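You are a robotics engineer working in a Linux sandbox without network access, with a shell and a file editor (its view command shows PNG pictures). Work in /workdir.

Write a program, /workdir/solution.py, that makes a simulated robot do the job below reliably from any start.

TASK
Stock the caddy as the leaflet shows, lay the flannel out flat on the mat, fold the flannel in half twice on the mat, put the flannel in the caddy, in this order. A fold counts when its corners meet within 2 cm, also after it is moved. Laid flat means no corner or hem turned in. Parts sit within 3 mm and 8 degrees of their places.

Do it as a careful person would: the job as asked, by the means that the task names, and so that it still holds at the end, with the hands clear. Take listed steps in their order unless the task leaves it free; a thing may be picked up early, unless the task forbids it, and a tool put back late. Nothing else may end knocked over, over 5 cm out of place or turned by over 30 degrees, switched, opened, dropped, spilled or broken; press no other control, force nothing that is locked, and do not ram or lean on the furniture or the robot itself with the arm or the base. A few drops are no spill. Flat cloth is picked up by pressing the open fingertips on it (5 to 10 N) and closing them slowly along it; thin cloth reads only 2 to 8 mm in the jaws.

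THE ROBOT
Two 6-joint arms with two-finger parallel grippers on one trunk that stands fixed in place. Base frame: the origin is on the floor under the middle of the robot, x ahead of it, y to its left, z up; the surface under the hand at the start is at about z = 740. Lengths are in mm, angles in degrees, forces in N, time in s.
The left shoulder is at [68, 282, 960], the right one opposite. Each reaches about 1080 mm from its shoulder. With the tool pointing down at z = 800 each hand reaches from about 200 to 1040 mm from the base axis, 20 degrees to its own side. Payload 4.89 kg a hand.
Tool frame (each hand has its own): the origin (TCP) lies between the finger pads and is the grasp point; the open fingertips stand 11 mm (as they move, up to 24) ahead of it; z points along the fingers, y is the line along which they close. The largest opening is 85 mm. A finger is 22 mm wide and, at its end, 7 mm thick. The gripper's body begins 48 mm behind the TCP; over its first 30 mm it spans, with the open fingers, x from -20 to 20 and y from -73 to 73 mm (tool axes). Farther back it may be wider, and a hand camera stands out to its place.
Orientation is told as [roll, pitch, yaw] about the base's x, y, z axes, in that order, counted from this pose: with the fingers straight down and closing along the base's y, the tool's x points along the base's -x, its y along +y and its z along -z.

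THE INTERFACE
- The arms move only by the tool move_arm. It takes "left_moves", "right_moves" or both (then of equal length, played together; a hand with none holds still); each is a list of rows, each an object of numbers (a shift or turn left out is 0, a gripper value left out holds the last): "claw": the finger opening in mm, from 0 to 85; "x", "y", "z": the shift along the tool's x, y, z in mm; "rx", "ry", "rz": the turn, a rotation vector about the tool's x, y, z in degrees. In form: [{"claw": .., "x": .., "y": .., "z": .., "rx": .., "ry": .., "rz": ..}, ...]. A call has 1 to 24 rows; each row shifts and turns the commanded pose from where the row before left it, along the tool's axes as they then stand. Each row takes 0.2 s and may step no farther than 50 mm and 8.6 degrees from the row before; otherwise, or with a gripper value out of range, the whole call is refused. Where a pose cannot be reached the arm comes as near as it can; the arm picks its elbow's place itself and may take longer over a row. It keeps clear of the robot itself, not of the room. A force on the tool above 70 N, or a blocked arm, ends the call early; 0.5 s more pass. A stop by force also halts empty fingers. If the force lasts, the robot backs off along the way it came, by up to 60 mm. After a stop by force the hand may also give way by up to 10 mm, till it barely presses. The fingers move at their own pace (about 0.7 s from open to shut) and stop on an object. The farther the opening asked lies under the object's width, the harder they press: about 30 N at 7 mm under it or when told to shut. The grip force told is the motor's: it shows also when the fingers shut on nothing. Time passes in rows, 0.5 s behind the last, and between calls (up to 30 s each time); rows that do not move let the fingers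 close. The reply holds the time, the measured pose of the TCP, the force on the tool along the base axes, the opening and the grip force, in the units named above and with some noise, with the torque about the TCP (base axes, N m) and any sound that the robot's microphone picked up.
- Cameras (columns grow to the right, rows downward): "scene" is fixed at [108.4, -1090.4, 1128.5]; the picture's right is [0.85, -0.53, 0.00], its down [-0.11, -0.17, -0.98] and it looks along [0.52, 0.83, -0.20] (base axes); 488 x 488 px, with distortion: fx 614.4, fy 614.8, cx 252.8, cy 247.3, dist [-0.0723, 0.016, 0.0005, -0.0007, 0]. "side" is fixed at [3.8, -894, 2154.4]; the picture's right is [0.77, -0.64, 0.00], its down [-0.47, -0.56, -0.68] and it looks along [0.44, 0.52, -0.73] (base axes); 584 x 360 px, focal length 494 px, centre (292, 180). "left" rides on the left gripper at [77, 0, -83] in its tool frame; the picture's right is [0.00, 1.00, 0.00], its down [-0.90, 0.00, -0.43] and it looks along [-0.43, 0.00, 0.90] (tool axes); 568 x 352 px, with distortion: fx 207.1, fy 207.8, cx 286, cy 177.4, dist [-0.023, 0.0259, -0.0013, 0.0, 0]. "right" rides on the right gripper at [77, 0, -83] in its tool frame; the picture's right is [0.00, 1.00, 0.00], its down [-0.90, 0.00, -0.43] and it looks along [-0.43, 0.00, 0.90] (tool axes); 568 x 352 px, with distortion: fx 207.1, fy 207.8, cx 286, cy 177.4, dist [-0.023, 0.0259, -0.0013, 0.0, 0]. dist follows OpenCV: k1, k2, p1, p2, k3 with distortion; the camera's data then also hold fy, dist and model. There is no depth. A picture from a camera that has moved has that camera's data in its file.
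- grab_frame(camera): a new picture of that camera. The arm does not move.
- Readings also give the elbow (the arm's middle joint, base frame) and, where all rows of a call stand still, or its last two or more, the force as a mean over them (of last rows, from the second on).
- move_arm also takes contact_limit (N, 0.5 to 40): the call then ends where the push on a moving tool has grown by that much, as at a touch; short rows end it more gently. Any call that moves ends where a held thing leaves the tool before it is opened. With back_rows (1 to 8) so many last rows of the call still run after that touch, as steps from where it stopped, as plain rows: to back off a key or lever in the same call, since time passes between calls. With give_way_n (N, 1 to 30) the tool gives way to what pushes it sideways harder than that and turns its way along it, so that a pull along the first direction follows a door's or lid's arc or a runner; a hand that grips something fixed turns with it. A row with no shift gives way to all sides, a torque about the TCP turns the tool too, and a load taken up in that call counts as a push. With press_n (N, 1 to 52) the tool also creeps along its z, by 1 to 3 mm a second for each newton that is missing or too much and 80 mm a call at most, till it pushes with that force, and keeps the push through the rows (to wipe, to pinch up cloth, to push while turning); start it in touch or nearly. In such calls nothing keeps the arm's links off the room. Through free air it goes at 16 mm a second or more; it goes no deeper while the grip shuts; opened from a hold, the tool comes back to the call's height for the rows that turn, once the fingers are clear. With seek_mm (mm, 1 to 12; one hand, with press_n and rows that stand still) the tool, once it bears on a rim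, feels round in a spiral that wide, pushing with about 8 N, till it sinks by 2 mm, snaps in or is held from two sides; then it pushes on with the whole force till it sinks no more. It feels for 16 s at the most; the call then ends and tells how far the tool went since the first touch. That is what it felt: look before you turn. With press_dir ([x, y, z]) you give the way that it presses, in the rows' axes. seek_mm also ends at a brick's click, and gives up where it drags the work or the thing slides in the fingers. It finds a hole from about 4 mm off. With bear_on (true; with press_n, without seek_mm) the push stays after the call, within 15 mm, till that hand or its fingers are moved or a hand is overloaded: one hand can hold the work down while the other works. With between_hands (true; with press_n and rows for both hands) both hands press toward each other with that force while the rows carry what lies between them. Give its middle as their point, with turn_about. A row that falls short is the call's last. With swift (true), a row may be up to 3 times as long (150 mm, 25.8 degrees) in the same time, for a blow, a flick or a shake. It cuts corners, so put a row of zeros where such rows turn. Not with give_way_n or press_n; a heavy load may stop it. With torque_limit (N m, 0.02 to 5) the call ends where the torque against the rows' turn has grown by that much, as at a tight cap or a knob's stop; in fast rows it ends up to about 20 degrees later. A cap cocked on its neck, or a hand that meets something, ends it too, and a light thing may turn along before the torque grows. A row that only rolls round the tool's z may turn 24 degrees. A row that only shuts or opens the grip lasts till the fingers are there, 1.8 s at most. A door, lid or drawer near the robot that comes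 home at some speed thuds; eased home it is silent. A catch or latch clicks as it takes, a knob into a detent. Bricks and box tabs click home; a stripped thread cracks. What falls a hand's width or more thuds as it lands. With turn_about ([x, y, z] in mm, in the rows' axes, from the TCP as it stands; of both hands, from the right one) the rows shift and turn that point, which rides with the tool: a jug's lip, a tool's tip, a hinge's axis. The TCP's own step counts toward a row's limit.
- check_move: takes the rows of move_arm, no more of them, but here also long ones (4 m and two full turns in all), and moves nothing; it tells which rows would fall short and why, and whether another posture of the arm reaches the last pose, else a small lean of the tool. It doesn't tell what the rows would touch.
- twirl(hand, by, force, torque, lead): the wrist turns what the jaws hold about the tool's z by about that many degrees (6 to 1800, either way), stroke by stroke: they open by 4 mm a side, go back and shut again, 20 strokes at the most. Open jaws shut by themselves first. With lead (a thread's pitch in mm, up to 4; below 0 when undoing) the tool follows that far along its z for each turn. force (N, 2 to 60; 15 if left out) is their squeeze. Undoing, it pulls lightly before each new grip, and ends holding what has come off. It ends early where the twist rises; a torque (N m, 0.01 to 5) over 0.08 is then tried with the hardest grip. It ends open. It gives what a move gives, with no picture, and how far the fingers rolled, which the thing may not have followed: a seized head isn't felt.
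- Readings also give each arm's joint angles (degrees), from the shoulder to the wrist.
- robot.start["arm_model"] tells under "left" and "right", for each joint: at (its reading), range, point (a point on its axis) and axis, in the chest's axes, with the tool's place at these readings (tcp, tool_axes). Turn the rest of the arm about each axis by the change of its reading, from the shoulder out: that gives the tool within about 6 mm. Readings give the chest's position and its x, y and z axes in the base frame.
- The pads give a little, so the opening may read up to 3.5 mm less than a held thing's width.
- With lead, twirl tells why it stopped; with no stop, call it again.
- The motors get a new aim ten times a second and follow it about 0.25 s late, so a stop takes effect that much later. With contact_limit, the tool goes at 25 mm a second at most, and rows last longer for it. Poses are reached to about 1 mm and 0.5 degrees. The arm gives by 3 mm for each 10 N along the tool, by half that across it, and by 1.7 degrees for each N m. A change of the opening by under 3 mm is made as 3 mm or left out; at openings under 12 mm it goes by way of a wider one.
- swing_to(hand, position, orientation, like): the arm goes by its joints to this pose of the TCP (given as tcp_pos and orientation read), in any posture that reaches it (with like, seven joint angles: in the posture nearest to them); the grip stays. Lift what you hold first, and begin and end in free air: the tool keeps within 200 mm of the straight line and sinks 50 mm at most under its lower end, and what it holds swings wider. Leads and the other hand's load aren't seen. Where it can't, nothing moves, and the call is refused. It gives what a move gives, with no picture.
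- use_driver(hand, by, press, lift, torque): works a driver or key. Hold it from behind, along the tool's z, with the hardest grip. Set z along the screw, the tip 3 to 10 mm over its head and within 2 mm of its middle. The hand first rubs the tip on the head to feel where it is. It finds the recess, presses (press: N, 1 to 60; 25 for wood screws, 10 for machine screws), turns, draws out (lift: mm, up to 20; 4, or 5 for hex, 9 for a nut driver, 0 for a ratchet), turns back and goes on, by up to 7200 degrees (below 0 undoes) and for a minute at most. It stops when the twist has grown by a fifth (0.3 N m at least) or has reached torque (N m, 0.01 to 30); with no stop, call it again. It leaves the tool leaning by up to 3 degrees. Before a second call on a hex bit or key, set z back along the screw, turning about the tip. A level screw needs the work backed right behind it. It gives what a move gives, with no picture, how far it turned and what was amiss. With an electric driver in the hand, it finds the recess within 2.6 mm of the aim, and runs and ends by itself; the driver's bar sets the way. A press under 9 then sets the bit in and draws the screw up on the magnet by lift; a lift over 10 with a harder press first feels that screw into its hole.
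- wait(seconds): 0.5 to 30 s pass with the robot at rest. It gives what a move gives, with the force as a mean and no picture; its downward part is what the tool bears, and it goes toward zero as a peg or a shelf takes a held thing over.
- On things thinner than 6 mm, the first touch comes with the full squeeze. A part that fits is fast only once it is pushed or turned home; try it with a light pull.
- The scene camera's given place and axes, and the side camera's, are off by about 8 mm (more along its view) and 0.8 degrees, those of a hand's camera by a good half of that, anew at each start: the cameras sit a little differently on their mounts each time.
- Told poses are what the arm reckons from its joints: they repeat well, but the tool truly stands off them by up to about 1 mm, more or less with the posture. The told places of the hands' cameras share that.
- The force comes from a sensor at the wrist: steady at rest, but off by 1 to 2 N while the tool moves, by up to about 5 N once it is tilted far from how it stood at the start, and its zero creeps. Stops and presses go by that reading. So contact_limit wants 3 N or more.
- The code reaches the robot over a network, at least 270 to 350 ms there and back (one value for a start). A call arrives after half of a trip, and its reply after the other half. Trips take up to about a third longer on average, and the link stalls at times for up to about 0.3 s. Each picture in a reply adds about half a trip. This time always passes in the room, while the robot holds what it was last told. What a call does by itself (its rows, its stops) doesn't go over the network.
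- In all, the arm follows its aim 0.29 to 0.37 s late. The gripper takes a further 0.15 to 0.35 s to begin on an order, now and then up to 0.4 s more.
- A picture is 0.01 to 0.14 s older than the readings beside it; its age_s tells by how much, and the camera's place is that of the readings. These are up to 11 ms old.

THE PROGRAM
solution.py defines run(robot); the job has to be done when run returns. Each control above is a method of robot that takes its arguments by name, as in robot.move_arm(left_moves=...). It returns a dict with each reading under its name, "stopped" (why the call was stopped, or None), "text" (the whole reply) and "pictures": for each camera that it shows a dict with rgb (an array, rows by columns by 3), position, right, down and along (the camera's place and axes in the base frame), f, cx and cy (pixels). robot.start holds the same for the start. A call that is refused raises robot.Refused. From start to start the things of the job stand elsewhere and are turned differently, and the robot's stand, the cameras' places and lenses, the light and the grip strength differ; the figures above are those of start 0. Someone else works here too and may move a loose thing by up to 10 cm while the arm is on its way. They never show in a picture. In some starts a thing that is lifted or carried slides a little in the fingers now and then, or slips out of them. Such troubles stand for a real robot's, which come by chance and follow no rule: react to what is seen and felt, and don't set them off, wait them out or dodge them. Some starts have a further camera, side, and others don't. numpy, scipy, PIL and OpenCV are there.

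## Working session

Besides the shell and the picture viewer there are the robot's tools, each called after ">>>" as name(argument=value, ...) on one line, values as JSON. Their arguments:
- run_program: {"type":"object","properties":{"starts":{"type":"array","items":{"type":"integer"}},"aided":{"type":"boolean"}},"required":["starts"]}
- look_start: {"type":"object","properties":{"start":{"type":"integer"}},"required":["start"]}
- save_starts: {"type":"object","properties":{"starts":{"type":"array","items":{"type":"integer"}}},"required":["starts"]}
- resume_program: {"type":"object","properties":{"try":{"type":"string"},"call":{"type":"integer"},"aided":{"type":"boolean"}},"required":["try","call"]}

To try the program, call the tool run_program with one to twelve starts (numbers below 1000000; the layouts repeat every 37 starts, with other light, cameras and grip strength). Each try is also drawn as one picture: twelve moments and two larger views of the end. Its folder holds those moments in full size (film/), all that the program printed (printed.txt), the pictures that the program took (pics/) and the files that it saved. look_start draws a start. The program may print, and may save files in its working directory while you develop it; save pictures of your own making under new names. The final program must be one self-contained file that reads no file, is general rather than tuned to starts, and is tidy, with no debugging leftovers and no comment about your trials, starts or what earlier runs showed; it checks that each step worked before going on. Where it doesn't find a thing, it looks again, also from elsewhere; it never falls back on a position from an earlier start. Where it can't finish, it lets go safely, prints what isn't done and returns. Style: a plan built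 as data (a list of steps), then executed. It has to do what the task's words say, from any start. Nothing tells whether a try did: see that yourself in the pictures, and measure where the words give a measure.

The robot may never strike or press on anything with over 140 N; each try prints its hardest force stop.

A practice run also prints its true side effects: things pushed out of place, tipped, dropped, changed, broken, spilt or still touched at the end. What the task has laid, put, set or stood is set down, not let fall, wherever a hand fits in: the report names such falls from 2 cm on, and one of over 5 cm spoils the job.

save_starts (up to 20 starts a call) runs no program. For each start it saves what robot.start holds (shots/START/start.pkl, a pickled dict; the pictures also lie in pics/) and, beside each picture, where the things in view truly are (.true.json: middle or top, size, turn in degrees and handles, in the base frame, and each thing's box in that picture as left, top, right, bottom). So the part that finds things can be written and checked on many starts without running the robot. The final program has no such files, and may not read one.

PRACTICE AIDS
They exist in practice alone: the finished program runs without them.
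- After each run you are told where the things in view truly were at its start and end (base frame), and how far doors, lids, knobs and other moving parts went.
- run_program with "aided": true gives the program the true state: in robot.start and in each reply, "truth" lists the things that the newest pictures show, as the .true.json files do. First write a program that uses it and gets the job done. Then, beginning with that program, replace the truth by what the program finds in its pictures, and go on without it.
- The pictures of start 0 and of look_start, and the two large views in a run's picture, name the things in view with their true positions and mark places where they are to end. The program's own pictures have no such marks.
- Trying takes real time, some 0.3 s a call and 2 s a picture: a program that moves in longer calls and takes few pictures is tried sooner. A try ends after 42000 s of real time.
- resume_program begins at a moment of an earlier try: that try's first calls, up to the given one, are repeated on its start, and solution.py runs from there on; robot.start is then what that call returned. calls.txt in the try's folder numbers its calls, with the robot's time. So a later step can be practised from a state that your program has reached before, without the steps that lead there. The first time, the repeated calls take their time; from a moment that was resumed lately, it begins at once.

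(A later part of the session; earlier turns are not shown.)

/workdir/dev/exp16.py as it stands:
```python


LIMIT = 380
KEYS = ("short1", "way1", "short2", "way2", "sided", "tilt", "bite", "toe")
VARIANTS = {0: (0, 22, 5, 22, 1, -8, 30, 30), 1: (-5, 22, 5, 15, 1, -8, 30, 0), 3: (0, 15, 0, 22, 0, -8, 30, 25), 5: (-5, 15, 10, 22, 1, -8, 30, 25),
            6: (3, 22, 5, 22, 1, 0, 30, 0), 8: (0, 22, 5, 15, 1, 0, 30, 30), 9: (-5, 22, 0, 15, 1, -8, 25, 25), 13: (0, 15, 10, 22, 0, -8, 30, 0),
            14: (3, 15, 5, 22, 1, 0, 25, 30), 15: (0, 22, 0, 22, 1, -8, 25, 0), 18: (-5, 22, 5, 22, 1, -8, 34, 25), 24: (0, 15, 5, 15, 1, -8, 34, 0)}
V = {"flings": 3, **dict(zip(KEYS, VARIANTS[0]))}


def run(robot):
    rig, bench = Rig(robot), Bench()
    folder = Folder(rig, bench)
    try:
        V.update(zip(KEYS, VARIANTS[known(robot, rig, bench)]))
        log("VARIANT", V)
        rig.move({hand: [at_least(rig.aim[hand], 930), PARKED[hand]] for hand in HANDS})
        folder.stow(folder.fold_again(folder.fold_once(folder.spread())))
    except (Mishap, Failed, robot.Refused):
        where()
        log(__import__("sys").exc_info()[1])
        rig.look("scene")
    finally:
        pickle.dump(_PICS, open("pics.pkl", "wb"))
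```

```bash
cd /workdir; wc -l src/*.py dev/exp16.py dev/states.py; cat src/a_core.py
```

```text
  336 src/a_core.py
  151 src/b_fit.py
  109 src/c_see.py
  306 src/d_bench.py
  321 src/e_stock.py
  498 src/f_fold.py
   24 dev/exp16.py
   21 dev/states.py
 1766 total
"""Stock the polishing caddy, then spread the flannel, fold it twice and put it in the caddy.

Lengths are in mm, angles in degrees, places in the base frame. A hand's pose is the vector
[x, y, z, lean_x, lean_y, yaw]: the tool is turned by yaw about the vertical and then leant, so
that the fingers point toward (lean_x, lean_y) by as many degrees as that vector is long.
"""
import itertools
from functools import cached_property, lru_cache
from typing import NamedTuple
import pickle, time  #D

import cv2
import numpy as np
from scipy import ndimage, optimize, spatial
from scipy.spatial.transform import Rotation

HANDS = ("left", "right")
UP = np.array([0.0, 0.0, 1.0])
TOOL_DOWN = np.diag([-1.0, 1.0, -1.0])
PAD_WIDTH = 22.0
_LOG = open("log.txt", "w")  #D
_PICS = []  #D
np.set_printoptions(precision=1, suppress=True, linewidth=200)  #D
def log(*a):  #D
    print(*[round(float(x), 2) if isinstance(x, (float, np.floating)) else x for x in a], file=_LOG); _LOG.flush()  #D


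class Mishap(Exception):
    """A thing is not where it was thought to be; a new look and a new try may help."""


class Failed(Exception):
    """A step could not be done."""


# ---------------------------------------------------------------- geometry

def heading(angle):
    return np.array([np.cos(np.radians(angle)), np.sin(np.radians(angle))])


def bearing(vector):
    return float(np.degrees(np.arctan2(vector[1], vector[0])))


def wrap(angle, period=360.0):
    return (angle + period / 2) % period - period / 2


def norm(vector):
    return np.linalg.norm(vector, axis=-1)


def unit(vector):
    return np.asarray(vector, float) / max(norm(vector), 1e-9)


def across(vector):
    """The plane vector turned a quarter turn to the left."""
    return np.array([-vector[1], vector[0]])


def at_height(point, z):
    return np.array([point[0], point[1], z], float)


def pose(point, yaw=0.0, lean=(0.0, 0.0)):
    return np.array([*point[:3], *lean, yaw], float)


def shifted(q, offset):
    return q + np.array([*offset, 0.0, 0.0, 0.0])


def at_least(q, z):
    return shifted(q, max(0.0, z - q[2]) * UP)


def lean_matrix(lean):
    return Rotation.from_rotvec([lean[1], -lean[0], 0.0], degrees=True).as_matrix()


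def tool_axes(q):
    return lean_matrix(q[3:5]) @ turn_matrix("z", q[5]) @ TOOL_DOWN


def downward(q):
    """The downward direction in the tool's axes."""
    return (-tool_axes(q)[2]).tolist()


def turn_matrix(axis, angle):
    return Rotation.from_euler(axis, angle, degrees=True).as_matrix()


def frame(point, axes=np.eye(3)):
    return np.block([[axes, np.array(point, float)[:, None]], [np.zeros((1, 3)), np.ones((1, 1))]])


def level_frame(place, z=0.0):
    """The frame at a place [x, y, yaw] of the table."""
    return frame(at_height(place, z), turn_matrix("z", place[2]))


def carried(matrix, points):
    return np.asarray(points, float) @ matrix[:3, :3].T + matrix[:3, 3]


def pose_of(tool):
    """The pose of a hand whose tool has this frame."""
    lean = unit(tool[:2, 2]) * np.degrees(np.arccos(np.clip(-tool[2, 2], -1, 1)))
    return pose(tool[:3, 3], bearing((lean_matrix(lean).T @ tool[:3, :3] @ TOOL_DOWN)[:, 0]), lean)


def tip_ahead(opening):
    """How far the fingertips stand ahead of the TCP; the linkage swings them forward as they shut."""
    return np.sqrt(57.15 ** 2 - (opening / 2 - 5.1) ** 2) - 32.8


# ---------------------------------------------------------------- the arms

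SIDE = {"left": 1.0, "right": -1.0}
UPPER_ARM, FOREARM, WRIST_SIDE, WRIST_AHEAD, WRIST_TO_TCP = 425.0, 392.0, 134.0, 100.0, 242.0


def shoulder(hand):
    return np.array([60.0, 420.0 * SIDE[hand], 960.0])


class Posture:
    """Where the joints of an arm lie for a pose of its hand."""

    def __init__(self, hand, q):
        axes, base, side = tool_axes(q), shoulder(hand), SIDE[hand]
        self.wrist = q[:3] - WRIST_TO_TCP * axes[:, 2]
        flat = (self.wrist - base)[:2]
        self.azimuth = bearing(flat) + side * np.degrees(np.arcsin(min(1.0, WRIST_SIDE / norm(flat))))
        ahead, normal = at_height(heading(self.azimuth), 0), at_height(heading(self.azimuth + 90), 0)
        link = np.cross(axes[:, 2], normal)
        self.regular = norm(link)
        link = unit(link)
        self.inner_wrist = self.wrist - WRIST_AHEAD * link
        self.forearm_end = self.inner_wrist + side * WRIST_SIDE * normal
        out, rise = (self.forearm_end - base) @ ahead, self.forearm_end[2] - base[2]
        span = np.hypot(out, rise)
        self.spare = min(UPPER_ARM + FOREARM - span, span - 200.0)
        cosine = (UPPER_ARM ** 2 + span ** 2 - FOREARM ** 2) / (2 * UPPER_ARM * span)
        lift = np.arctan2(rise, out) + np.arccos(np.clip(cosine, -1, 1))
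        self.elbow = base + UPPER_ARM * (np.cos(lift) * ahead + np.sin(lift) * UP)
        self.roll = np.degrees(np.arctan2(np.cross(-link, axes[:, 0]) @ axes[:, 2], -link @ axes[:, 0]))
        self.roll += 360 * np.round((self.azimuth - q[5] - self.roll) / 360)

    def underside(self):
        """Points under the wrist's joints."""
        disc = np.insert(45 * heading(np.arange(0, 360, 45)).T, 2, -62, axis=1)
        return np.vstack([joint + disc for joint in (self.wrist, self.inner_wrist, self.forearm_end)])

    def fine(self, spare=10.0):
        return self.spare >= spare and abs(self.roll) <= 170 and self.regular > 0.3


def leant_to_reach(hand, point, yaw, ahead=0.0, lean=(0.0, 0.0), toward=None):
    """The pose with this point so far ahead of the TCP, and with this lean.

    Where the arm needs that, it leans farther: away from the shoulder, or else along the bearing toward."""
    way = heading(bearing(point - shoulder(hand)) if toward is None else toward)
    for extra in np.arange(0.0, 70.0 - norm(lean), 2.0):
        q = pose(point, yaw, lean + extra * way)
        q = shifted(q, -ahead * tool_axes(q)[:, 2])
        if Posture(hand, q).spare >= 10:
            break
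    return q


# ---------------------------------------------------------------- pictures

class View:
    """A picture of a hand's camera, with the camera's frame and lens and with the frame and opening of the hand."""

    def __init__(self, data, hand, tool, opening):
        self.rgb, self.hand, self.tool, self.opening = data["rgb"].astype(np.float32), hand, tool, opening
        self.told = frame(data["position"], Rotation.from_matrix(np.column_stack([data["right"], data["down"], data["along"]])).as_matrix())
        self.lens = np.array([[data["f"], 0, data["cx"]], [0, data.get("fy", data["f"]), data["cy"]], [0, 0, 1]], float)
        self.dist = np.array(data.get("dist", np.zeros(5)), float)
        self.mount(np.zeros(6))

    @cached_property
    def tones(self):
        """For each pixel: log red over green, log blue over green, and log green."""
        red, green, blue = np.moveaxis(np.log(cv2.GaussianBlur(self.rgb, (0, 0), 0.6) + 2), -1, 0)
        return np.stack([red - green, blue - green, green], -1)

    def mount(self, error):
        """Correct the told place by the shift and the turn with which the camera sits on its mount."""
        self.position = carried(self.told, error[:3])
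        self.axes = self.told[:3, :3] @ Rotation.from_rotvec(error[3:], degrees=True).as_matrix()

    def shows(self, points):
        """Which of the points lie within the picture and not behind the fingers."""
        pixels = self.project(points)
        inside = (pixels > 4).all(-1) & (pixels < np.array(self.rgb.shape[1::-1]) - 5).all(-1)
        eye, ray = (self.position - self.tool[:3, 3]) @ self.tool[:3, :3], (np.asarray(points, float) - self.position) @ self.tool[:3, :3]
        _, y, z = np.moveaxis(eye + ray * (eye[0] - PAD_WIDTH / 2) / np.maximum(-ray[..., :1], 1e-6), -1, 0)
        behind = tip_ahead(self.opening) + 4 - z
        between = (np.abs(y) < 0.85 * self.opening / 2 - 3) & (z > -35)
        return inside & ((behind < 0) | between | (np.abs(y) > self.opening / 2 + 14 + behind))

    def project(self, points):
        """Pixels of the points; far outside the picture for those that the camera cannot see."""
        local = (np.asarray(points, float) - self.position) @ self.axes
        depth = np.maximum(local[..., 2], 1e-3)
        x, y = local[..., 0] / depth, local[..., 1] / depth
        r2 = np.minimum(x * x + y * y, 4.0)
        k1, k2, p1, p2, k3 = self.dist
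        gain = 1 + r2 * (k1 + r2 * (k2 + r2 * k3))
        u = x * gain + 2 * p1 * x * y + p2 * (r2 + 2 * x * x)
        v = y * gain + p1 * (r2 + 2 * y * y) + 2 * p2 * x * y
        pixels = np.stack([u, v], -1) * self.lens.diagonal()[:2] + self.lens[:2, 2]
        return np.where(r2[..., None] < 4.0, pixels, -1000.0)

    def rays(self, pixels):
        pixels = np.asarray(pixels, float)
        ideal = cv2.undistortPoints(pixels.reshape(-1, 1, 2), self.lens, self.dist).reshape(-1, 2)
        rays = np.column_stack([ideal, np.ones(len(ideal))]) @ self.axes.T
        return (rays / norm(rays)[:, None]).reshape(*pixels.shape[:-1], 3)

    def on_plane(self, pixels, point, normal=UP):
        rays = self.rays(pixels)
        return self.position + rays * (((point - self.position) @ normal) / (rays @ normal))[..., None]

    def sample(self, image, points, outside=0.0):
        """The image's values at the pixels where a two-dimensional array of points appears."""
        pixels = self.project(points).astype(np.float32)
        return cv2.remap(image.astype(np.float32), pixels[..., 0], pixels[..., 1], cv2.INTER_LINEAR,
                         borderMode=cv2.BORDER_CONSTANT, borderValue=(outside,) * 3)

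    def edge_strength(self, lines):
        """How fast the colour changes along these lines of pixels; changes of shade count less."""
        slope = slopes(self.rgb, lines)
        return norm(slope - 0.6 * slope.mean(axis=-1, keepdims=True))


def slopes(image, lines):
    return ndimage.gaussian_filter1d(cv2.remap(image, lines[..., 0], lines[..., 1], cv2.INTER_CUBIC), 1.5, axis=1, order=1, mode="nearest")


def triangulate(eyes, points):
    """The place where the lines from the eyes through the points meet, and the widest miss."""
    rejections = [np.eye(3) - np.outer(d, d) for d in (unit(point - eye) for eye, point in zip(eyes, points))]
    place = np.linalg.solve(sum(rejections), sum(r @ eye for r, eye in zip(rejections, eyes)))
    return place, max(norm(r @ (place - eye)) for r, eye in zip(rejections, eyes))


# ---------------------------------------------------------------- the robot

class Rig:
    """The robot, driven by poses in the base frame."""

    def __init__(self, robot):
        self.robot = robot
        self.reading = robot.start
        self.aim = {hand: self.pose(hand) for hand in HANDS}
        self.mounts = {hand: np.zeros(6) for hand in HANDS}
        self.eyes = {}

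    def tool(self, hand):
        axes = Rotation.from_euler("xyz", self.reading[hand + "_orientation"], degrees=True).as_matrix() @ TOOL_DOWN
        return frame(self.reading[hand + "_tcp_pos"], axes)

    def pose(self, hand, tool=None):
        q = pose_of(self.tool(hand) if tool is None else tool)
        roll = -SIDE[hand] * self.reading[hand + "_joint angles"][6]
        q[5] += 360 * np.round((Posture(hand, q).roll - roll) / 360)
        return q

    def opening(self, hand):
        return self.reading[hand + "_opening"]

    def force(self, hand):
        return np.array(self.reading[hand + "_ft_force"], float)

    def send(self, rows, **options):
        """One call of move_arm; returns why it was stopped, or None."""
        t0 = time.time()  #D
        self.reading = self.robot.move_arm(**{hand + "_moves": moves for hand, moves in rows.items()}, **options)
        log("   t", self.reading["t"], "w", round(time.time() - t0), "n", len(list(rows.values())[0]), options or "", (self.reading["stopped"] or "")[:150], *[f"{h[0].upper()} {self.pose(h)} F{self.force(h)} o{self.opening(h)} g{self.reading[h + '_grasp_force']}" for h in rows])  #D
        return self.reading["stopped"]

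    def move(self, paths, step=45.0, turn=8.4, claw=None, **options):
        """Lead the hands together through their lists of poses; returns why they were stopped, or None."""
        paths = {hand: np.vstack([self.aim[hand], path]) for hand, path in paths.items()}
        legs = np.array([np.diff(path, axis=0) for path in paths.values()])
        turn /= 1 + max(norm(path[:, 3:5]).max() for path in paths.values()) / 200
        counts = np.maximum(norm(legs[..., :3]) / step, norm(legs[..., 3:]) / turn).max(axis=0)
        counts = np.maximum(np.ceil(counts - 1e-6), 1).astype(int)
        marks = np.concatenate([[0]] + [leg + np.arange(1, n + 1) / n for leg, n in enumerate(counts)])
        poses = {hand: np.column_stack([np.interp(marks, np.arange(len(path)), column) for column in path.T]) for hand, path in paths.items()}
        for batch in np.array_split(np.arange(1, len(marks)), np.ceil((len(marks) - 1) / 24)):
            rows = {hand: [row_between(way[k - 1], way[k]) for k in batch] for hand, way in poses.items()}
            for hand in set(rows) & set(claw or ()):
                rows[hand][0]["claw"] = float(claw[hand])
            stopped = self.send(rows, **options)
            misses = {hand: self.pose(hand) - way[batch[-1]] for hand, way in poses.items()}
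            for hand, miss in misses.items():
                astray = stopped or norm(miss[:3]) > 5 or norm(miss[3:]) > 2
                if astray and not stopped: log("   ASTRAY", hand, miss, [l[:200] for l in self.reading["text"].split("\n") if ":" not in l[:25]][:1])  #D
                self.aim[hand] = poses[hand][batch[-1]] + (miss if astray or "press_n" in options else 0)
            if stopped or max(norm(miss[:3]) for miss in misses.values()) > 15:
                return stopped or "fell short"
        return None

    def grip(self, openings, **options):
        """Take the jaws through their lists of openings while the arms stand still."""
        stopped = self.send({hand: [{"claw": float(w)} for w in widths] for hand, widths in openings.items()}, **options)
        if stopped or options:
            self.aim.update({hand: self.pose(hand) for hand in openings})
        return stopped

    def look(self, camera):
        reply = self.robot.grab_frame(camera=camera)
        hand = camera if camera in HANDS else "left"
        view = View(reply["pictures"][camera], hand, self.tool(hand), self.opening(hand))
        view.mount(self.mounts.get(camera, np.zeros(6)))
        if camera in self.eyes:
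            view.tool = view.told @ np.linalg.inv(self.eyes[hand])
            self.aim[hand] = self.pose(hand, view.tool)
        view.index = len(_PICS); _PICS.append(dict(reply["pictures"][camera], cam=camera, mount=self.mounts.get(camera), tool=view.tool, truth=reply.get("truth"), reading={k: v for k, v in self.reading.items() if k.startswith(HANDS) or k == "t"}))  #D
        fl = [t for t in reply.get("truth") or [] if t["name"] == "flannel"]  #D
        log("   pic", view.index, camera, *([np.array(fl[0]["own_corners"]).astype(int).tolist(), fl[0]["top_z"], fl[0]["lies_open"]] if fl else []))  #D
        return view


def row_between(a, b):
    axes = tool_axes(a)
    turn = Rotation.from_matrix(axes.T @ tool_axes(b)).as_rotvec(degrees=True)
    return dict(zip(("x", "y", "z", "rx", "ry", "rz"), map(float, [*axes.T @ (b - a)[:3], *turn])))
```

```bash
cd /workdir; sed -n 1,420p src/f_fold.py
```

```text
# ---------------------------------------------------------------- handling the flannel

FINGERTIPS = tip_ahead(0.0)
PINCH_FORCE, WIPE_FORCE, WIPE_OPENING, STIFFNESS = 5.0, 5.5, 14.0, 0.75
SHUTTING = np.array([1, 1, 1, 0.6, 0.3, 0, 0])
UPRIGHT = np.zeros((2, 2))
CLEAR = pose((600, -120, 950), 20)
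MIDDLE = np.array(MAT_SIZE) / 2
BRINK, OVERHANG, MARGIN = -25.5, 20.0, 36.0
APPROACH = ((50, 130, 25), (12, 75, 44), (0, 45, 50), (0, 0, 50))


class Pinch(NamedTuple):
    """A way to take the flannel: how far from its edge, with which opening, and how far the fingers lean toward the cloth."""
    bite: float
    opening: float
    lean: float = 0.0

    def deeper(self, by):
        return Pinch(self.bite + by, self.opening + by, self.lean)


CORNER_PINCH = Pinch(14.0, 40.0)


class Hands:
    """What the hands do with cloth. Points are given in the mat's frame, which lies at its near right corner."""

    def __init__(self, rig, bench):
        self.rig, self.bench = rig, bench
        self.reversed = dict.fromkeys(HANDS, 0.0)
        self.grips = {}

    @property
    def mat(self):
        return level_frame(self.bench.mat, MAT_TOP) @ frame(at_height(-MIDDLE, 0))

    def reaching(self, hand, point, yaw, ahead=0.0, lean=(0.0, 0.0), toward=None):
        return leant_to_reach(hand, carried(self.mat, point), yaw + self.bench.mat[2], ahead, lean, toward)

    def fingertips(self, hand):
        q = self.rig.aim[hand]
        return carried(np.linalg.inv(self.mat), q[:3] + FINGERTIPS * tool_axes(q)[:, 2])

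    def span(self):
        return norm(self.fingertips("left") - self.fingertips("right"))

    def along(self):
        return bearing(self.fingertips("left") - self.fingertips("right"))

    def holds(self, hand):
        return V.get("least", 0.45) < self.rig.opening(hand) < 20

    def go(self, paths, **options):
        """Move the hands, and make sure that they get there."""
        stopped = self.rig.move(paths, **options)
        if stopped:
            log("SHORT", stopped)  #D
            raise Mishap

    def carry(self, paths, **options):
        """Move the hands, and make sure that they still hold the flannel."""
        self.go(paths, **options)
        if not all(map(self.holds, paths)):
            log("LOST")  #D
            raise Mishap

    def outline(self, hand, spot, half):
        return outline_in(self.rig.look(hand), self.mat, spot, half)

    def overview(self, hands=HANDS):
        """The flannel's outline, seen from high above the mat; of the hands only these move."""
        goals = {"left": self.reaching("left", (140, 180, 360), 0.0), "right": CLEAR}
        self.go({hand: [at_least(self.rig.aim[hand], 880), goals[hand]] for hand in hands}, claw={"left": 85})
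        log("OVERVIEW")  #D
        return self.outline("left", MIDDLE, 300)

    def over(self, hand, tip, pinch, yaw, rise):
        """The pose in which the open fingertips stand so far above the cloth, in front of the tip."""
        point = at_height(tip.inside(pinch.bite), 4 + rise)
        toward = tip.inward + 180 * (heading(tip.inward) @ (carried(self.mat, point) - shoulder(hand))[:2] < 0)
        q = self.reaching(hand, point, yaw + wrap(tip.inward - yaw, 180), tip_ahead(pinch.opening), pinch.lean * heading(tip.inward), toward)
        return shifted(q, PAD_WIDTH / 2 * np.sin(np.radians(norm(q[3:5]))) * UP)

    def has_room(self, hand, tip, yaw):
        """Whether the hand can pinch this tip without touching the caddy or what stands in it."""
        q = self.over(hand, tip, CORNER_PINCH, yaw, 0)
        points = carried(frame(q[:3], tool_axes(q)), hand_points(CORNER_PINCH.opening, 10))
        return all(np.maximum(block.gap(points), points[:, 2] - block.top).min() > 5 for block in self.bench.caddy_blocks() + self.bench.part_blocks(None))

    def take(self, holds):
        """Look closely at each hand's tip and pinch it up; a hold is a tip, a pinch and about the hand's yaw."""
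        rig = self.rig

        def lookout(hand, tip, pinch, yaw, rise=75.0):
            return self.over(hand, tip, pinch._replace(lean=pinch.lean * (hand == "right")), yaw, rise)

        self.go({hand: [at_least(rig.aim[hand], 880), lookout(hand, *hold, 130), lookout(hand, *hold)] for hand, hold in holds.items()},
                claw={hand: pinch.opening for hand, (_, pinch, _) in holds.items()})
        tips = {hand: tip.refound(self.outline(hand, tip.point, 90)) for hand, (tip, _, _) in holds.items()}
        for hand, (_, pinch, yaw) in holds.items():
            tip = tips[hand]
            for attempt in range(3):
                if not self.has_room(hand, tip, yaw):
                    raise Mishap
                log("PINCH", hand, holds[hand][0].point, tip.point, tip.inward, norm(self.over(hand, tip, pinch, yaw, 0)[3:5]))  #D
                self.go({hand: [self.over(hand, tip, pinch, yaw, rise) for rise in (45, 15, 0)]})
                rig.grip({hand: pinch.opening * SHUTTING}, press_n=PINCH_FORCE, press_dir=downward(rig.aim[hand]))
                rig.move({hand: [shifted(rig.aim[hand], 4 * UP)]})
                log("HOLDS", hand, rig.opening(hand))  #D
                if self.holds(hand):
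                    break
                pinch = pinch.deeper(4.0)
                self.go({hand: [lookout(hand, tip, pinch, yaw)]}, claw={hand: pinch.opening})
                tip = tip.refound(self.outline(hand, tip.point, 90))
            else:
                raise Mishap
            self.reversed[hand] = 180.0 * (abs(wrap(tip.inward - rig.aim[hand][5])) > 90)

    def one_sided(self, senses, widths):
        """Take the pressed jaws through these openings, so that the finger on the side of each hand's sense stays in place."""
        steps = [(float(width), float(np.clip(before - width, -8, 8) / 2)) for before, width in zip(widths, widths[1:])]
        self.rig.send({hand: [{"claw": float(widths[0])}] * 3 + [row for width, way in steps for row in ({"claw": width}, {"y": sense * way})] + [{}]
                       for hand, sense in senses.items()}, press_n=4.0)
        self.rig.aim.update({hand: self.rig.pose(hand) for hand in senses})

    def press_on(self, spots):
        """Press each hand's fingertips on the cloth at its spot [x, y, yaw]."""
        self.go({hand: [self.reaching(hand, at_height(spot, rise), spot[2], FINGERTIPS) for rise in (107, 27, 6)] for hand, spot in spots.items()},
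                claw=dict.fromkeys(spots, WIPE_OPENING))
        self.rig.grip(dict.fromkeys(spots, [WIPE_OPENING] * 4), press_n=WIPE_FORCE)

    def slide(self, ways):
        """Drag the cloth along under the pressing fingertips."""
        self.go({hand: [shifted(self.rig.aim[hand], self.mat[:3, :2] @ way)] * 2 for hand, way in ways.items()}, step=8, press_n=WIPE_FORCE)

    def lift(self, hands, by):
        self.go({hand: [shifted(self.rig.aim[hand], by * UP)] for hand in hands})

    def let_go(self, hands):
        """Press the pinched corners on the ground and open the fingers on them, which draws the pinch out again."""
        rig = self.rig
        rig.grip({hand: [0, 0, 0, 0, 18, 18, 32, 32, 42, 42, 50] for hand in hands}, press_n=4.0, press_dir=downward(rig.aim[hands[0]]))
        rig.move({hand: [shifted(rig.aim[hand], 70 * UP)] for hand in hands}, step=35)

    def park(self, hand):
        """Open the hand and take it aside; the left arm gives way where the arms would meet."""
        rig = self.rig
        rig.grip({hand: [50]})
        for _ in range(3):
            if not rig.move({hand: [at_least(rig.aim[hand], 900), PARKED[hand]]}):
                return
            rig.move({"left": [shifted(rig.aim["left"], (0, 60, 30))]})

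    def put_down(self):
        """Bring the flannel down on the mat, if a hand still holds it, and open the hands."""
        rig = self.rig
        hand = next(filter(self.holds, HANDS), None)
        for other in HANDS[::-1]:
            if other != hand:
                self.park(other)
        if hand:
            rig.move({hand: [self.held(hand, station, 45) for station in ((170, 170, 430), (70, 70, 25))]})
            rig.grip({hand: [50]})

    def held(self, hand, point, inward, lean=(0.0, 0.0)):
        """The pose in which the hand holds its tip at this point, with the cloth toward inward."""
        return self.reaching(hand, point, wrap(inward - self.reversed[hand]), FINGERTIPS, lean)

    def holding(self, point, along, span, leans=UPRIGHT):
        """The poses in which the hands hold a line that runs from this point."""
        end = point + at_height(span * heading(along), 0)
        return {"left": self.held("left", end, along + 180, leans[0]), "right": self.held("right", point, along, leans[1])}

    def follow(self, stations, **options):
        self.carry(paths_of(stations), **options)

    def stretch(self, poses, span, most, pull=3.0):
        """Widen the span until the cloth between the hands is taut; poses(span) tells where the hands are."""
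        rig, pulls = self.rig, []
        for span in np.arange(span, max(span + 1, most), 7.0):
            self.follow([poses(span)] * 3)
            pulls.append((rig.force("right") - rig.force("left"))[:2] @ heading(self.along()) / 2)
            if pulls[-1] - min(pulls) > 0.7 * pull:
                break
        log("STRETCH", span, np.round(np.array(pulls) - min(pulls), 1).tolist())  #D
        return span - max(pulls[-1] - min(pulls) - pull, 0) / STIFFNESS

    def hem_at(self, place, ahead, rise, pitch, wider=0.0):
        """The poses in which the fingertips hold a hem, with its middle so far ahead of this place [x, y, yaw].

        At a pitch of 0 the fingers point down, at 90 ahead; they are pitched more where an arm needs that to reach."""
        for extra in range(0, 21, 2):
            hem = self.mat @ level_frame(place) @ frame((ahead, 0, rise), turn_matrix("y", -pitch - extra))
            poses = {hand: pose_of(hem @ frame((0, SIDE[hand] * wider / 2, 0)) @ grip) for hand, grip in self.grips.items()}
            if all(Posture(hand, q).spare > 4 for hand, q in poses.items()):
                break
        return poses

    def hem_path(self, place, stations):
        return paths_of([self.hem_at(place, *station) for station in stations])

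    def near_ends(self, ends):
        """Where the near hem, which lies about between this right and left end, truly has its ends."""
        goals = {"left": self.reaching("left", (max(ends[:, 0].mean(), -30) + 40, ends[:, 1].mean(), 170), 0.0), "right": CLEAR}
        self.go({hand: [at_least(self.rig.aim[hand], 850), goals[hand]] for hand in HANDS}, claw={"left": 85})
        outline = self.outline("left", ends.mean(axis=0), 230)
        ends = np.array([corner_toward(outline, angle) for angle in (225, 135)])
        log("ENDS", *ends)  #D
        return ends

    def overhang(self, ends):
        """Drag the near hem until it stands out over the table's edge; returns its right and left end."""
        hands = HANDS[::-1]

        def look():
            ends = np.array([corner_toward(self.outline(hand, self.fingertips(hand) - (30, 0, 0), 110), 180 - 45 * SIDE[hand]) for hand in hands])
            log("ENDS", *ends)  #D
            return ends, BRINK - OVERHANG - ends[:, 0]

        for behind, inset in ((52, 32), (62, 45), (44, 58)):
            self.press_on({hand: (end[0] + behind, end[1] - SIDE[hand] * inset, -45 * SIDE[hand]) for hand, end in zip(hands, ends)})
            misses = BRINK - OVERHANG - ends[:, 0]
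            for _ in range(3):
                slack = np.clip(CLOTH - norm(ends[1] - ends[0]), 0, 16)
                self.slide({hand: (max(miss, -8 - self.fingertips(hand)[0]), SIDE[hand] * slack / 2) for hand, miss in zip(hands, misses)})
                ends, misses = look()
                if np.abs(misses).max() < 4:
                    break
            self.lift(hands, 45)
            ends, misses = look()
            if np.abs(misses).max() < 7:
                return ends
        raise Mishap

    def choose_grips(self, span, ways):
        """Settle how the hands are to hold a hem, so far apart: how far each one's fingers point to the left, and its yaw."""
        self.grips = {}
        for hand, (toe, yaw) in zip(HANDS, ways):
            slant = PAD_WIDTH / 2 * np.sin(np.radians(toe))
            tips = (0, SIDE[hand] * span / 2 + slant, abs(slant))
            self.grips[hand] = frame(tips, turn_matrix("x", toe) @ turn_matrix("z", yaw) @ TOOL_DOWN) @ frame(-FINGERTIPS * UP)
            self.reversed[hand] = -yaw

    def take_by_faces(self, ends, ways):
        """Take the overhanging hem by its faces, close to its right and left end.

        Returns the place of the grip, the hem's length, and how far the right and the left hand bite."""
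        for inset in (20, 32):
            place, width = np.array([BRINK - 1.5, ends[:, 1].mean(), 0.0]), norm(ends[1] - ends[0])
            self.choose_grips(width - 2 * inset, ways)
            self.go(self.hem_path(place, APPROACH), claw=dict.fromkeys(HANDS, 85))
            self.rig.grip(dict.fromkeys(HANDS, [30, 0]))
            log("HOLDS faces", self.rig.opening("left"), self.rig.opening("right"), place[0] - ends[::-1, 0])  #D
            if all(map(self.holds, HANDS)):
                self.carry(self.hem_path(place, [(10, 40, 50)]))
                return place, width, place[0] - ends[:, 0]
            for hand in HANDS: self.rig.look(hand)  #D
            self.rig.grip(dict.fromkeys(HANDS, [85]))
            self.go(self.hem_path(place, APPROACH[-2::-1]))
            ends = self.near_ends(ends)
        raise Mishap

    def release_hem(self, place, ahead, rise, pitch, way):
        """Open the fingers at this station and take them that way off the hem."""
        for hand in self.grips: self.rig.look(hand)  #D
        self.rig.grip(dict.fromkeys(self.grips, [15]))
        self.go(self.hem_path(place, [(ahead + way, rise, pitch), (ahead + way, rise + 40, pitch), (ahead, 125, np.clip(pitch, -15, 25))]), step=20)


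def paths_of(stations):
    return {hand: [poses[hand] for poses in stations] for hand in stations[0]}


def leans_of(poses):
    return np.array([poses[hand][3:5] for hand in HANDS])


def line_between(right, left):
    """The place [x, y, yaw] midway between these points, facing so that they lie on its right and left."""
    return at_height((right + left) / 2, bearing(left - right) - 90)


# ---------------------------------------------------------------- spreading the flannel

FLING = ((106, 317), (-19, 307), (86, 307), (206, 287), (236, 307), (216, 267), (216, 137), (161, 47), (66, 28), (21, 16))


class Spreader(Hands):
    """Lays the flannel out flat."""

    def draw_out(self, tip):
        """Lift the flannel by this tip and draw it across the mat; returns the tip that trails behind."""
        def on_diagonal(ahead, rise):
            return self.held("left", (ahead, ahead + 12, rise), 225)

        self.take({"left": (tip, CORNER_PINCH, 0.0)})
        path = [shifted(self.rig.aim["left"], 150 * UP), on_diagonal(80, 435)] + [on_diagonal(30, 435)] * 4
        self.carry({"left": path + [on_diagonal(65, 385), on_diagonal(232, 170), on_diagonal(327, 25)]}, step=38)
        self.go({"right": [self.reaching("right", (40, 60, 200), 45.0)]}, claw={"right": 50})
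        log("TAILPIC")  #D
        outline = self.outline("right", (100, 120), 190)
        return tip_at(outline, extreme(outline, 225))

    def take_diagonal(self, tip):
        """Get the flannel by two opposite corners."""
        for least in (390, 390, 380, 380, 340):
            tip = self.draw_out(tip)
            length = norm(tip.point - self.fingertips("left")[:2])
            log("TAIL", tip.point, tip.inward, length)  #D
            if length > least and tip.point[0] > max(-35, tip.point[1] - 135) and self.has_room("right", tip, 45.0):
                return self.take({"right": (tip, CORNER_PINCH, 45.0)})
            self.rig.grip({"left": [50]})
            self.go({"left": [shifted(self.rig.aim["left"], 80 * UP)], "right": [CLEAR]})
        raise Mishap

    def open_up(self, outline):
        """Get the heaped flannel by two neighbouring corners: lay it as a triangle, and change the left hand over to the apex."""
        tips = [tip_at(outline, extreme(outline, angle)) for angle in (233, 180, 135, 45)]
        self.take_diagonal(max(tips, key=lambda tip: self.has_room("left", tip, 0.0)))
        span = self.span() - 10
        leans = leans_of(self.holding((260, 30, 290), 90, span + 20))

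        def poses(span, ahead=260.0, rise=290.0):
            return self.holding((ahead, 30, rise), 90, span, min(1.0, rise / 250) * leans)

        self.follow([poses(span, 90, 150), poses(span)], step=35)
        span = self.stretch(poses, span, min(span + 70, 430), 1.5)
        log("LAY triangle", span)  #D
        self.follow([poses(span, 260, 255), poses(span, 150, 130), poses(span, 50, 40), poses(span, 15, 12)], step=35)
        self.let_go(["left"])
        outline = self.overview(["left"])
        apex = tip_at(outline, extreme(outline, 0))
        way = 70 * heading(bearing(apex.point - self.fingertips("right")[:2]) - 96)
        self.press_on({"left": at_height(apex.inside(34), 0.0)})
        self.slide({"left": way})
        outline = self.overview(["left"])
        self.take({"left": (tip_at(outline, extreme(outline, -15)), CORNER_PINCH, 0.0)})
        log("SPAN", self.span())  #D
        if not 170 < self.span() < 320:
            raise Mishap

    def take_near_hem(self, corners):
        along = bearing(corners[3] - corners[0])
        self.take({"right": (Tip(corners[0], along - 45), CORNER_PINCH, 45.0), "left": (Tip(corners[3], along - 135), CORNER_PINCH, -45.0)})

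    def draw_over_edge(self):
        """Hang the held hem before the table and draw the flannel up over the edge, which smooths out its other end."""
        span, turn = self.span() - 10, 90 - self.along()

        def poses(span, ahead=-50.0, rise=335.0, share=0.0):
            lean = np.array([[8.0, 0.0], [30.0, 22.0]]) * min(1.0, rise / 150)
            return self.holding((ahead, MARGIN, rise), 90 - share * turn, span, lean)

        self.follow([poses(span, 35, 150, 1.0), poses(span, 35, 300, 0.7), poses(span, 10, 335, 0.35), poses(span)], step=35)
        span = self.stretch(poses, span, 310)
        log("LAY edge", span)  #D
        self.follow([poses(span, *station) for station in ((-80, 335), (-80, 170), (200, 200), (235, 150), (235, 20))], step=30)
        self.rig.grip(dict.fromkeys(HANDS, [30]))
        self.go({hand: [shifted(self.rig.aim[hand], (-10, -10, 70))] for hand in HANDS})

    def fling(self, corners):
        """Lift the near hem, pull it taut, fling the flannel out over the mat and draw it back."""
        self.take_by_faces(self.overhang(corners[[0, 3]]), ((15.0, -90.0), (40.0, -90.0)))
        place = np.array([0.0, MARGIN + CLOTH / 2, 0.0])

        def poses(wider, ahead=136.0, rise=317.0):
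            return self.hem_at(place, ahead, rise, 40.0, wider)

        self.follow([poses(-3, 26, 147), poses(-3)], step=35)
        wider = self.stretch(poses, -3, 30, 1.5)
        log("LAY fling", wider)  #D
        self.follow([poses(wider, 186)] * 4)
        self.follow([poses(wider, *station) for station in FLING], step=149, turn=25, swift=True)
        self.release_hem(place, *FLING[-1], 40.0, -28.0)

    def is_flat(self, outline):
        corners = square_of(outline)
        sides, strays = sides_of(corners), misfit(outline, corners)
        log("FLAT?", coverage(outline), sides, strays.max(), strays[:, 0])  #D
        return np.abs(sides - CLOTH).max() < 14 and strays.max() < 12 and strays[:, 0].max() < 7.5

    def spread(self):
        flings = 0  #D
        for _ in range(12):
            try:
                outline = self.overview()
                if coverage(outline) > 0.85 and (self.is_flat(outline) or flings >= V["flings"]):
                    return corners_of(outline)
                if self.rig.reading["t"] > LIMIT: raise Failed  #D
                corners = corners_of(outline)
                hem, bow = sides_of(corners)[3], misfit(outline, corners)[3].max()
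                log("HEM", hem, coverage(outline), bow)  #D
                opened = 210 < hem < 335 and coverage(outline) > 0.4
                if opened and hem > 285 and bow < 14 and corners[0, 1] > -12:
                    self.fling(corners)
                    flings += 1  #D
                elif opened and self.has_room("right", Tip(corners[0], 45.0), 45.0):
                    self.take_near_hem(corners)
                    self.draw_over_edge()
                else:
                    self.open_up(outline)
                    self.draw_over_edge()
            except Mishap:
                where()  #D
                if V.get("strict"): raise  #D
                self.put_down()
        raise Failed("the flannel would not lie flat")


# ---------------------------------------------------------------- folding the flannel

LAY_ONCE = ((48, 297, 0), (27, 279, -3), (-48, 258, -10), (-156, 224, -22), (-206, 190, -30), (-213, 155, -30), (-76, 64, -20))
LAY_IN_TRAY = ((66, 194, 15), (90, 184, 15), (90, 184, 15), (90, 144, 15), (72, 121, 15), (26, 91, 15), (-29, 47, 15), (-62, 15, 15))


class Folder(Spreader):
    """Folds the flannel and puts it away."""
```

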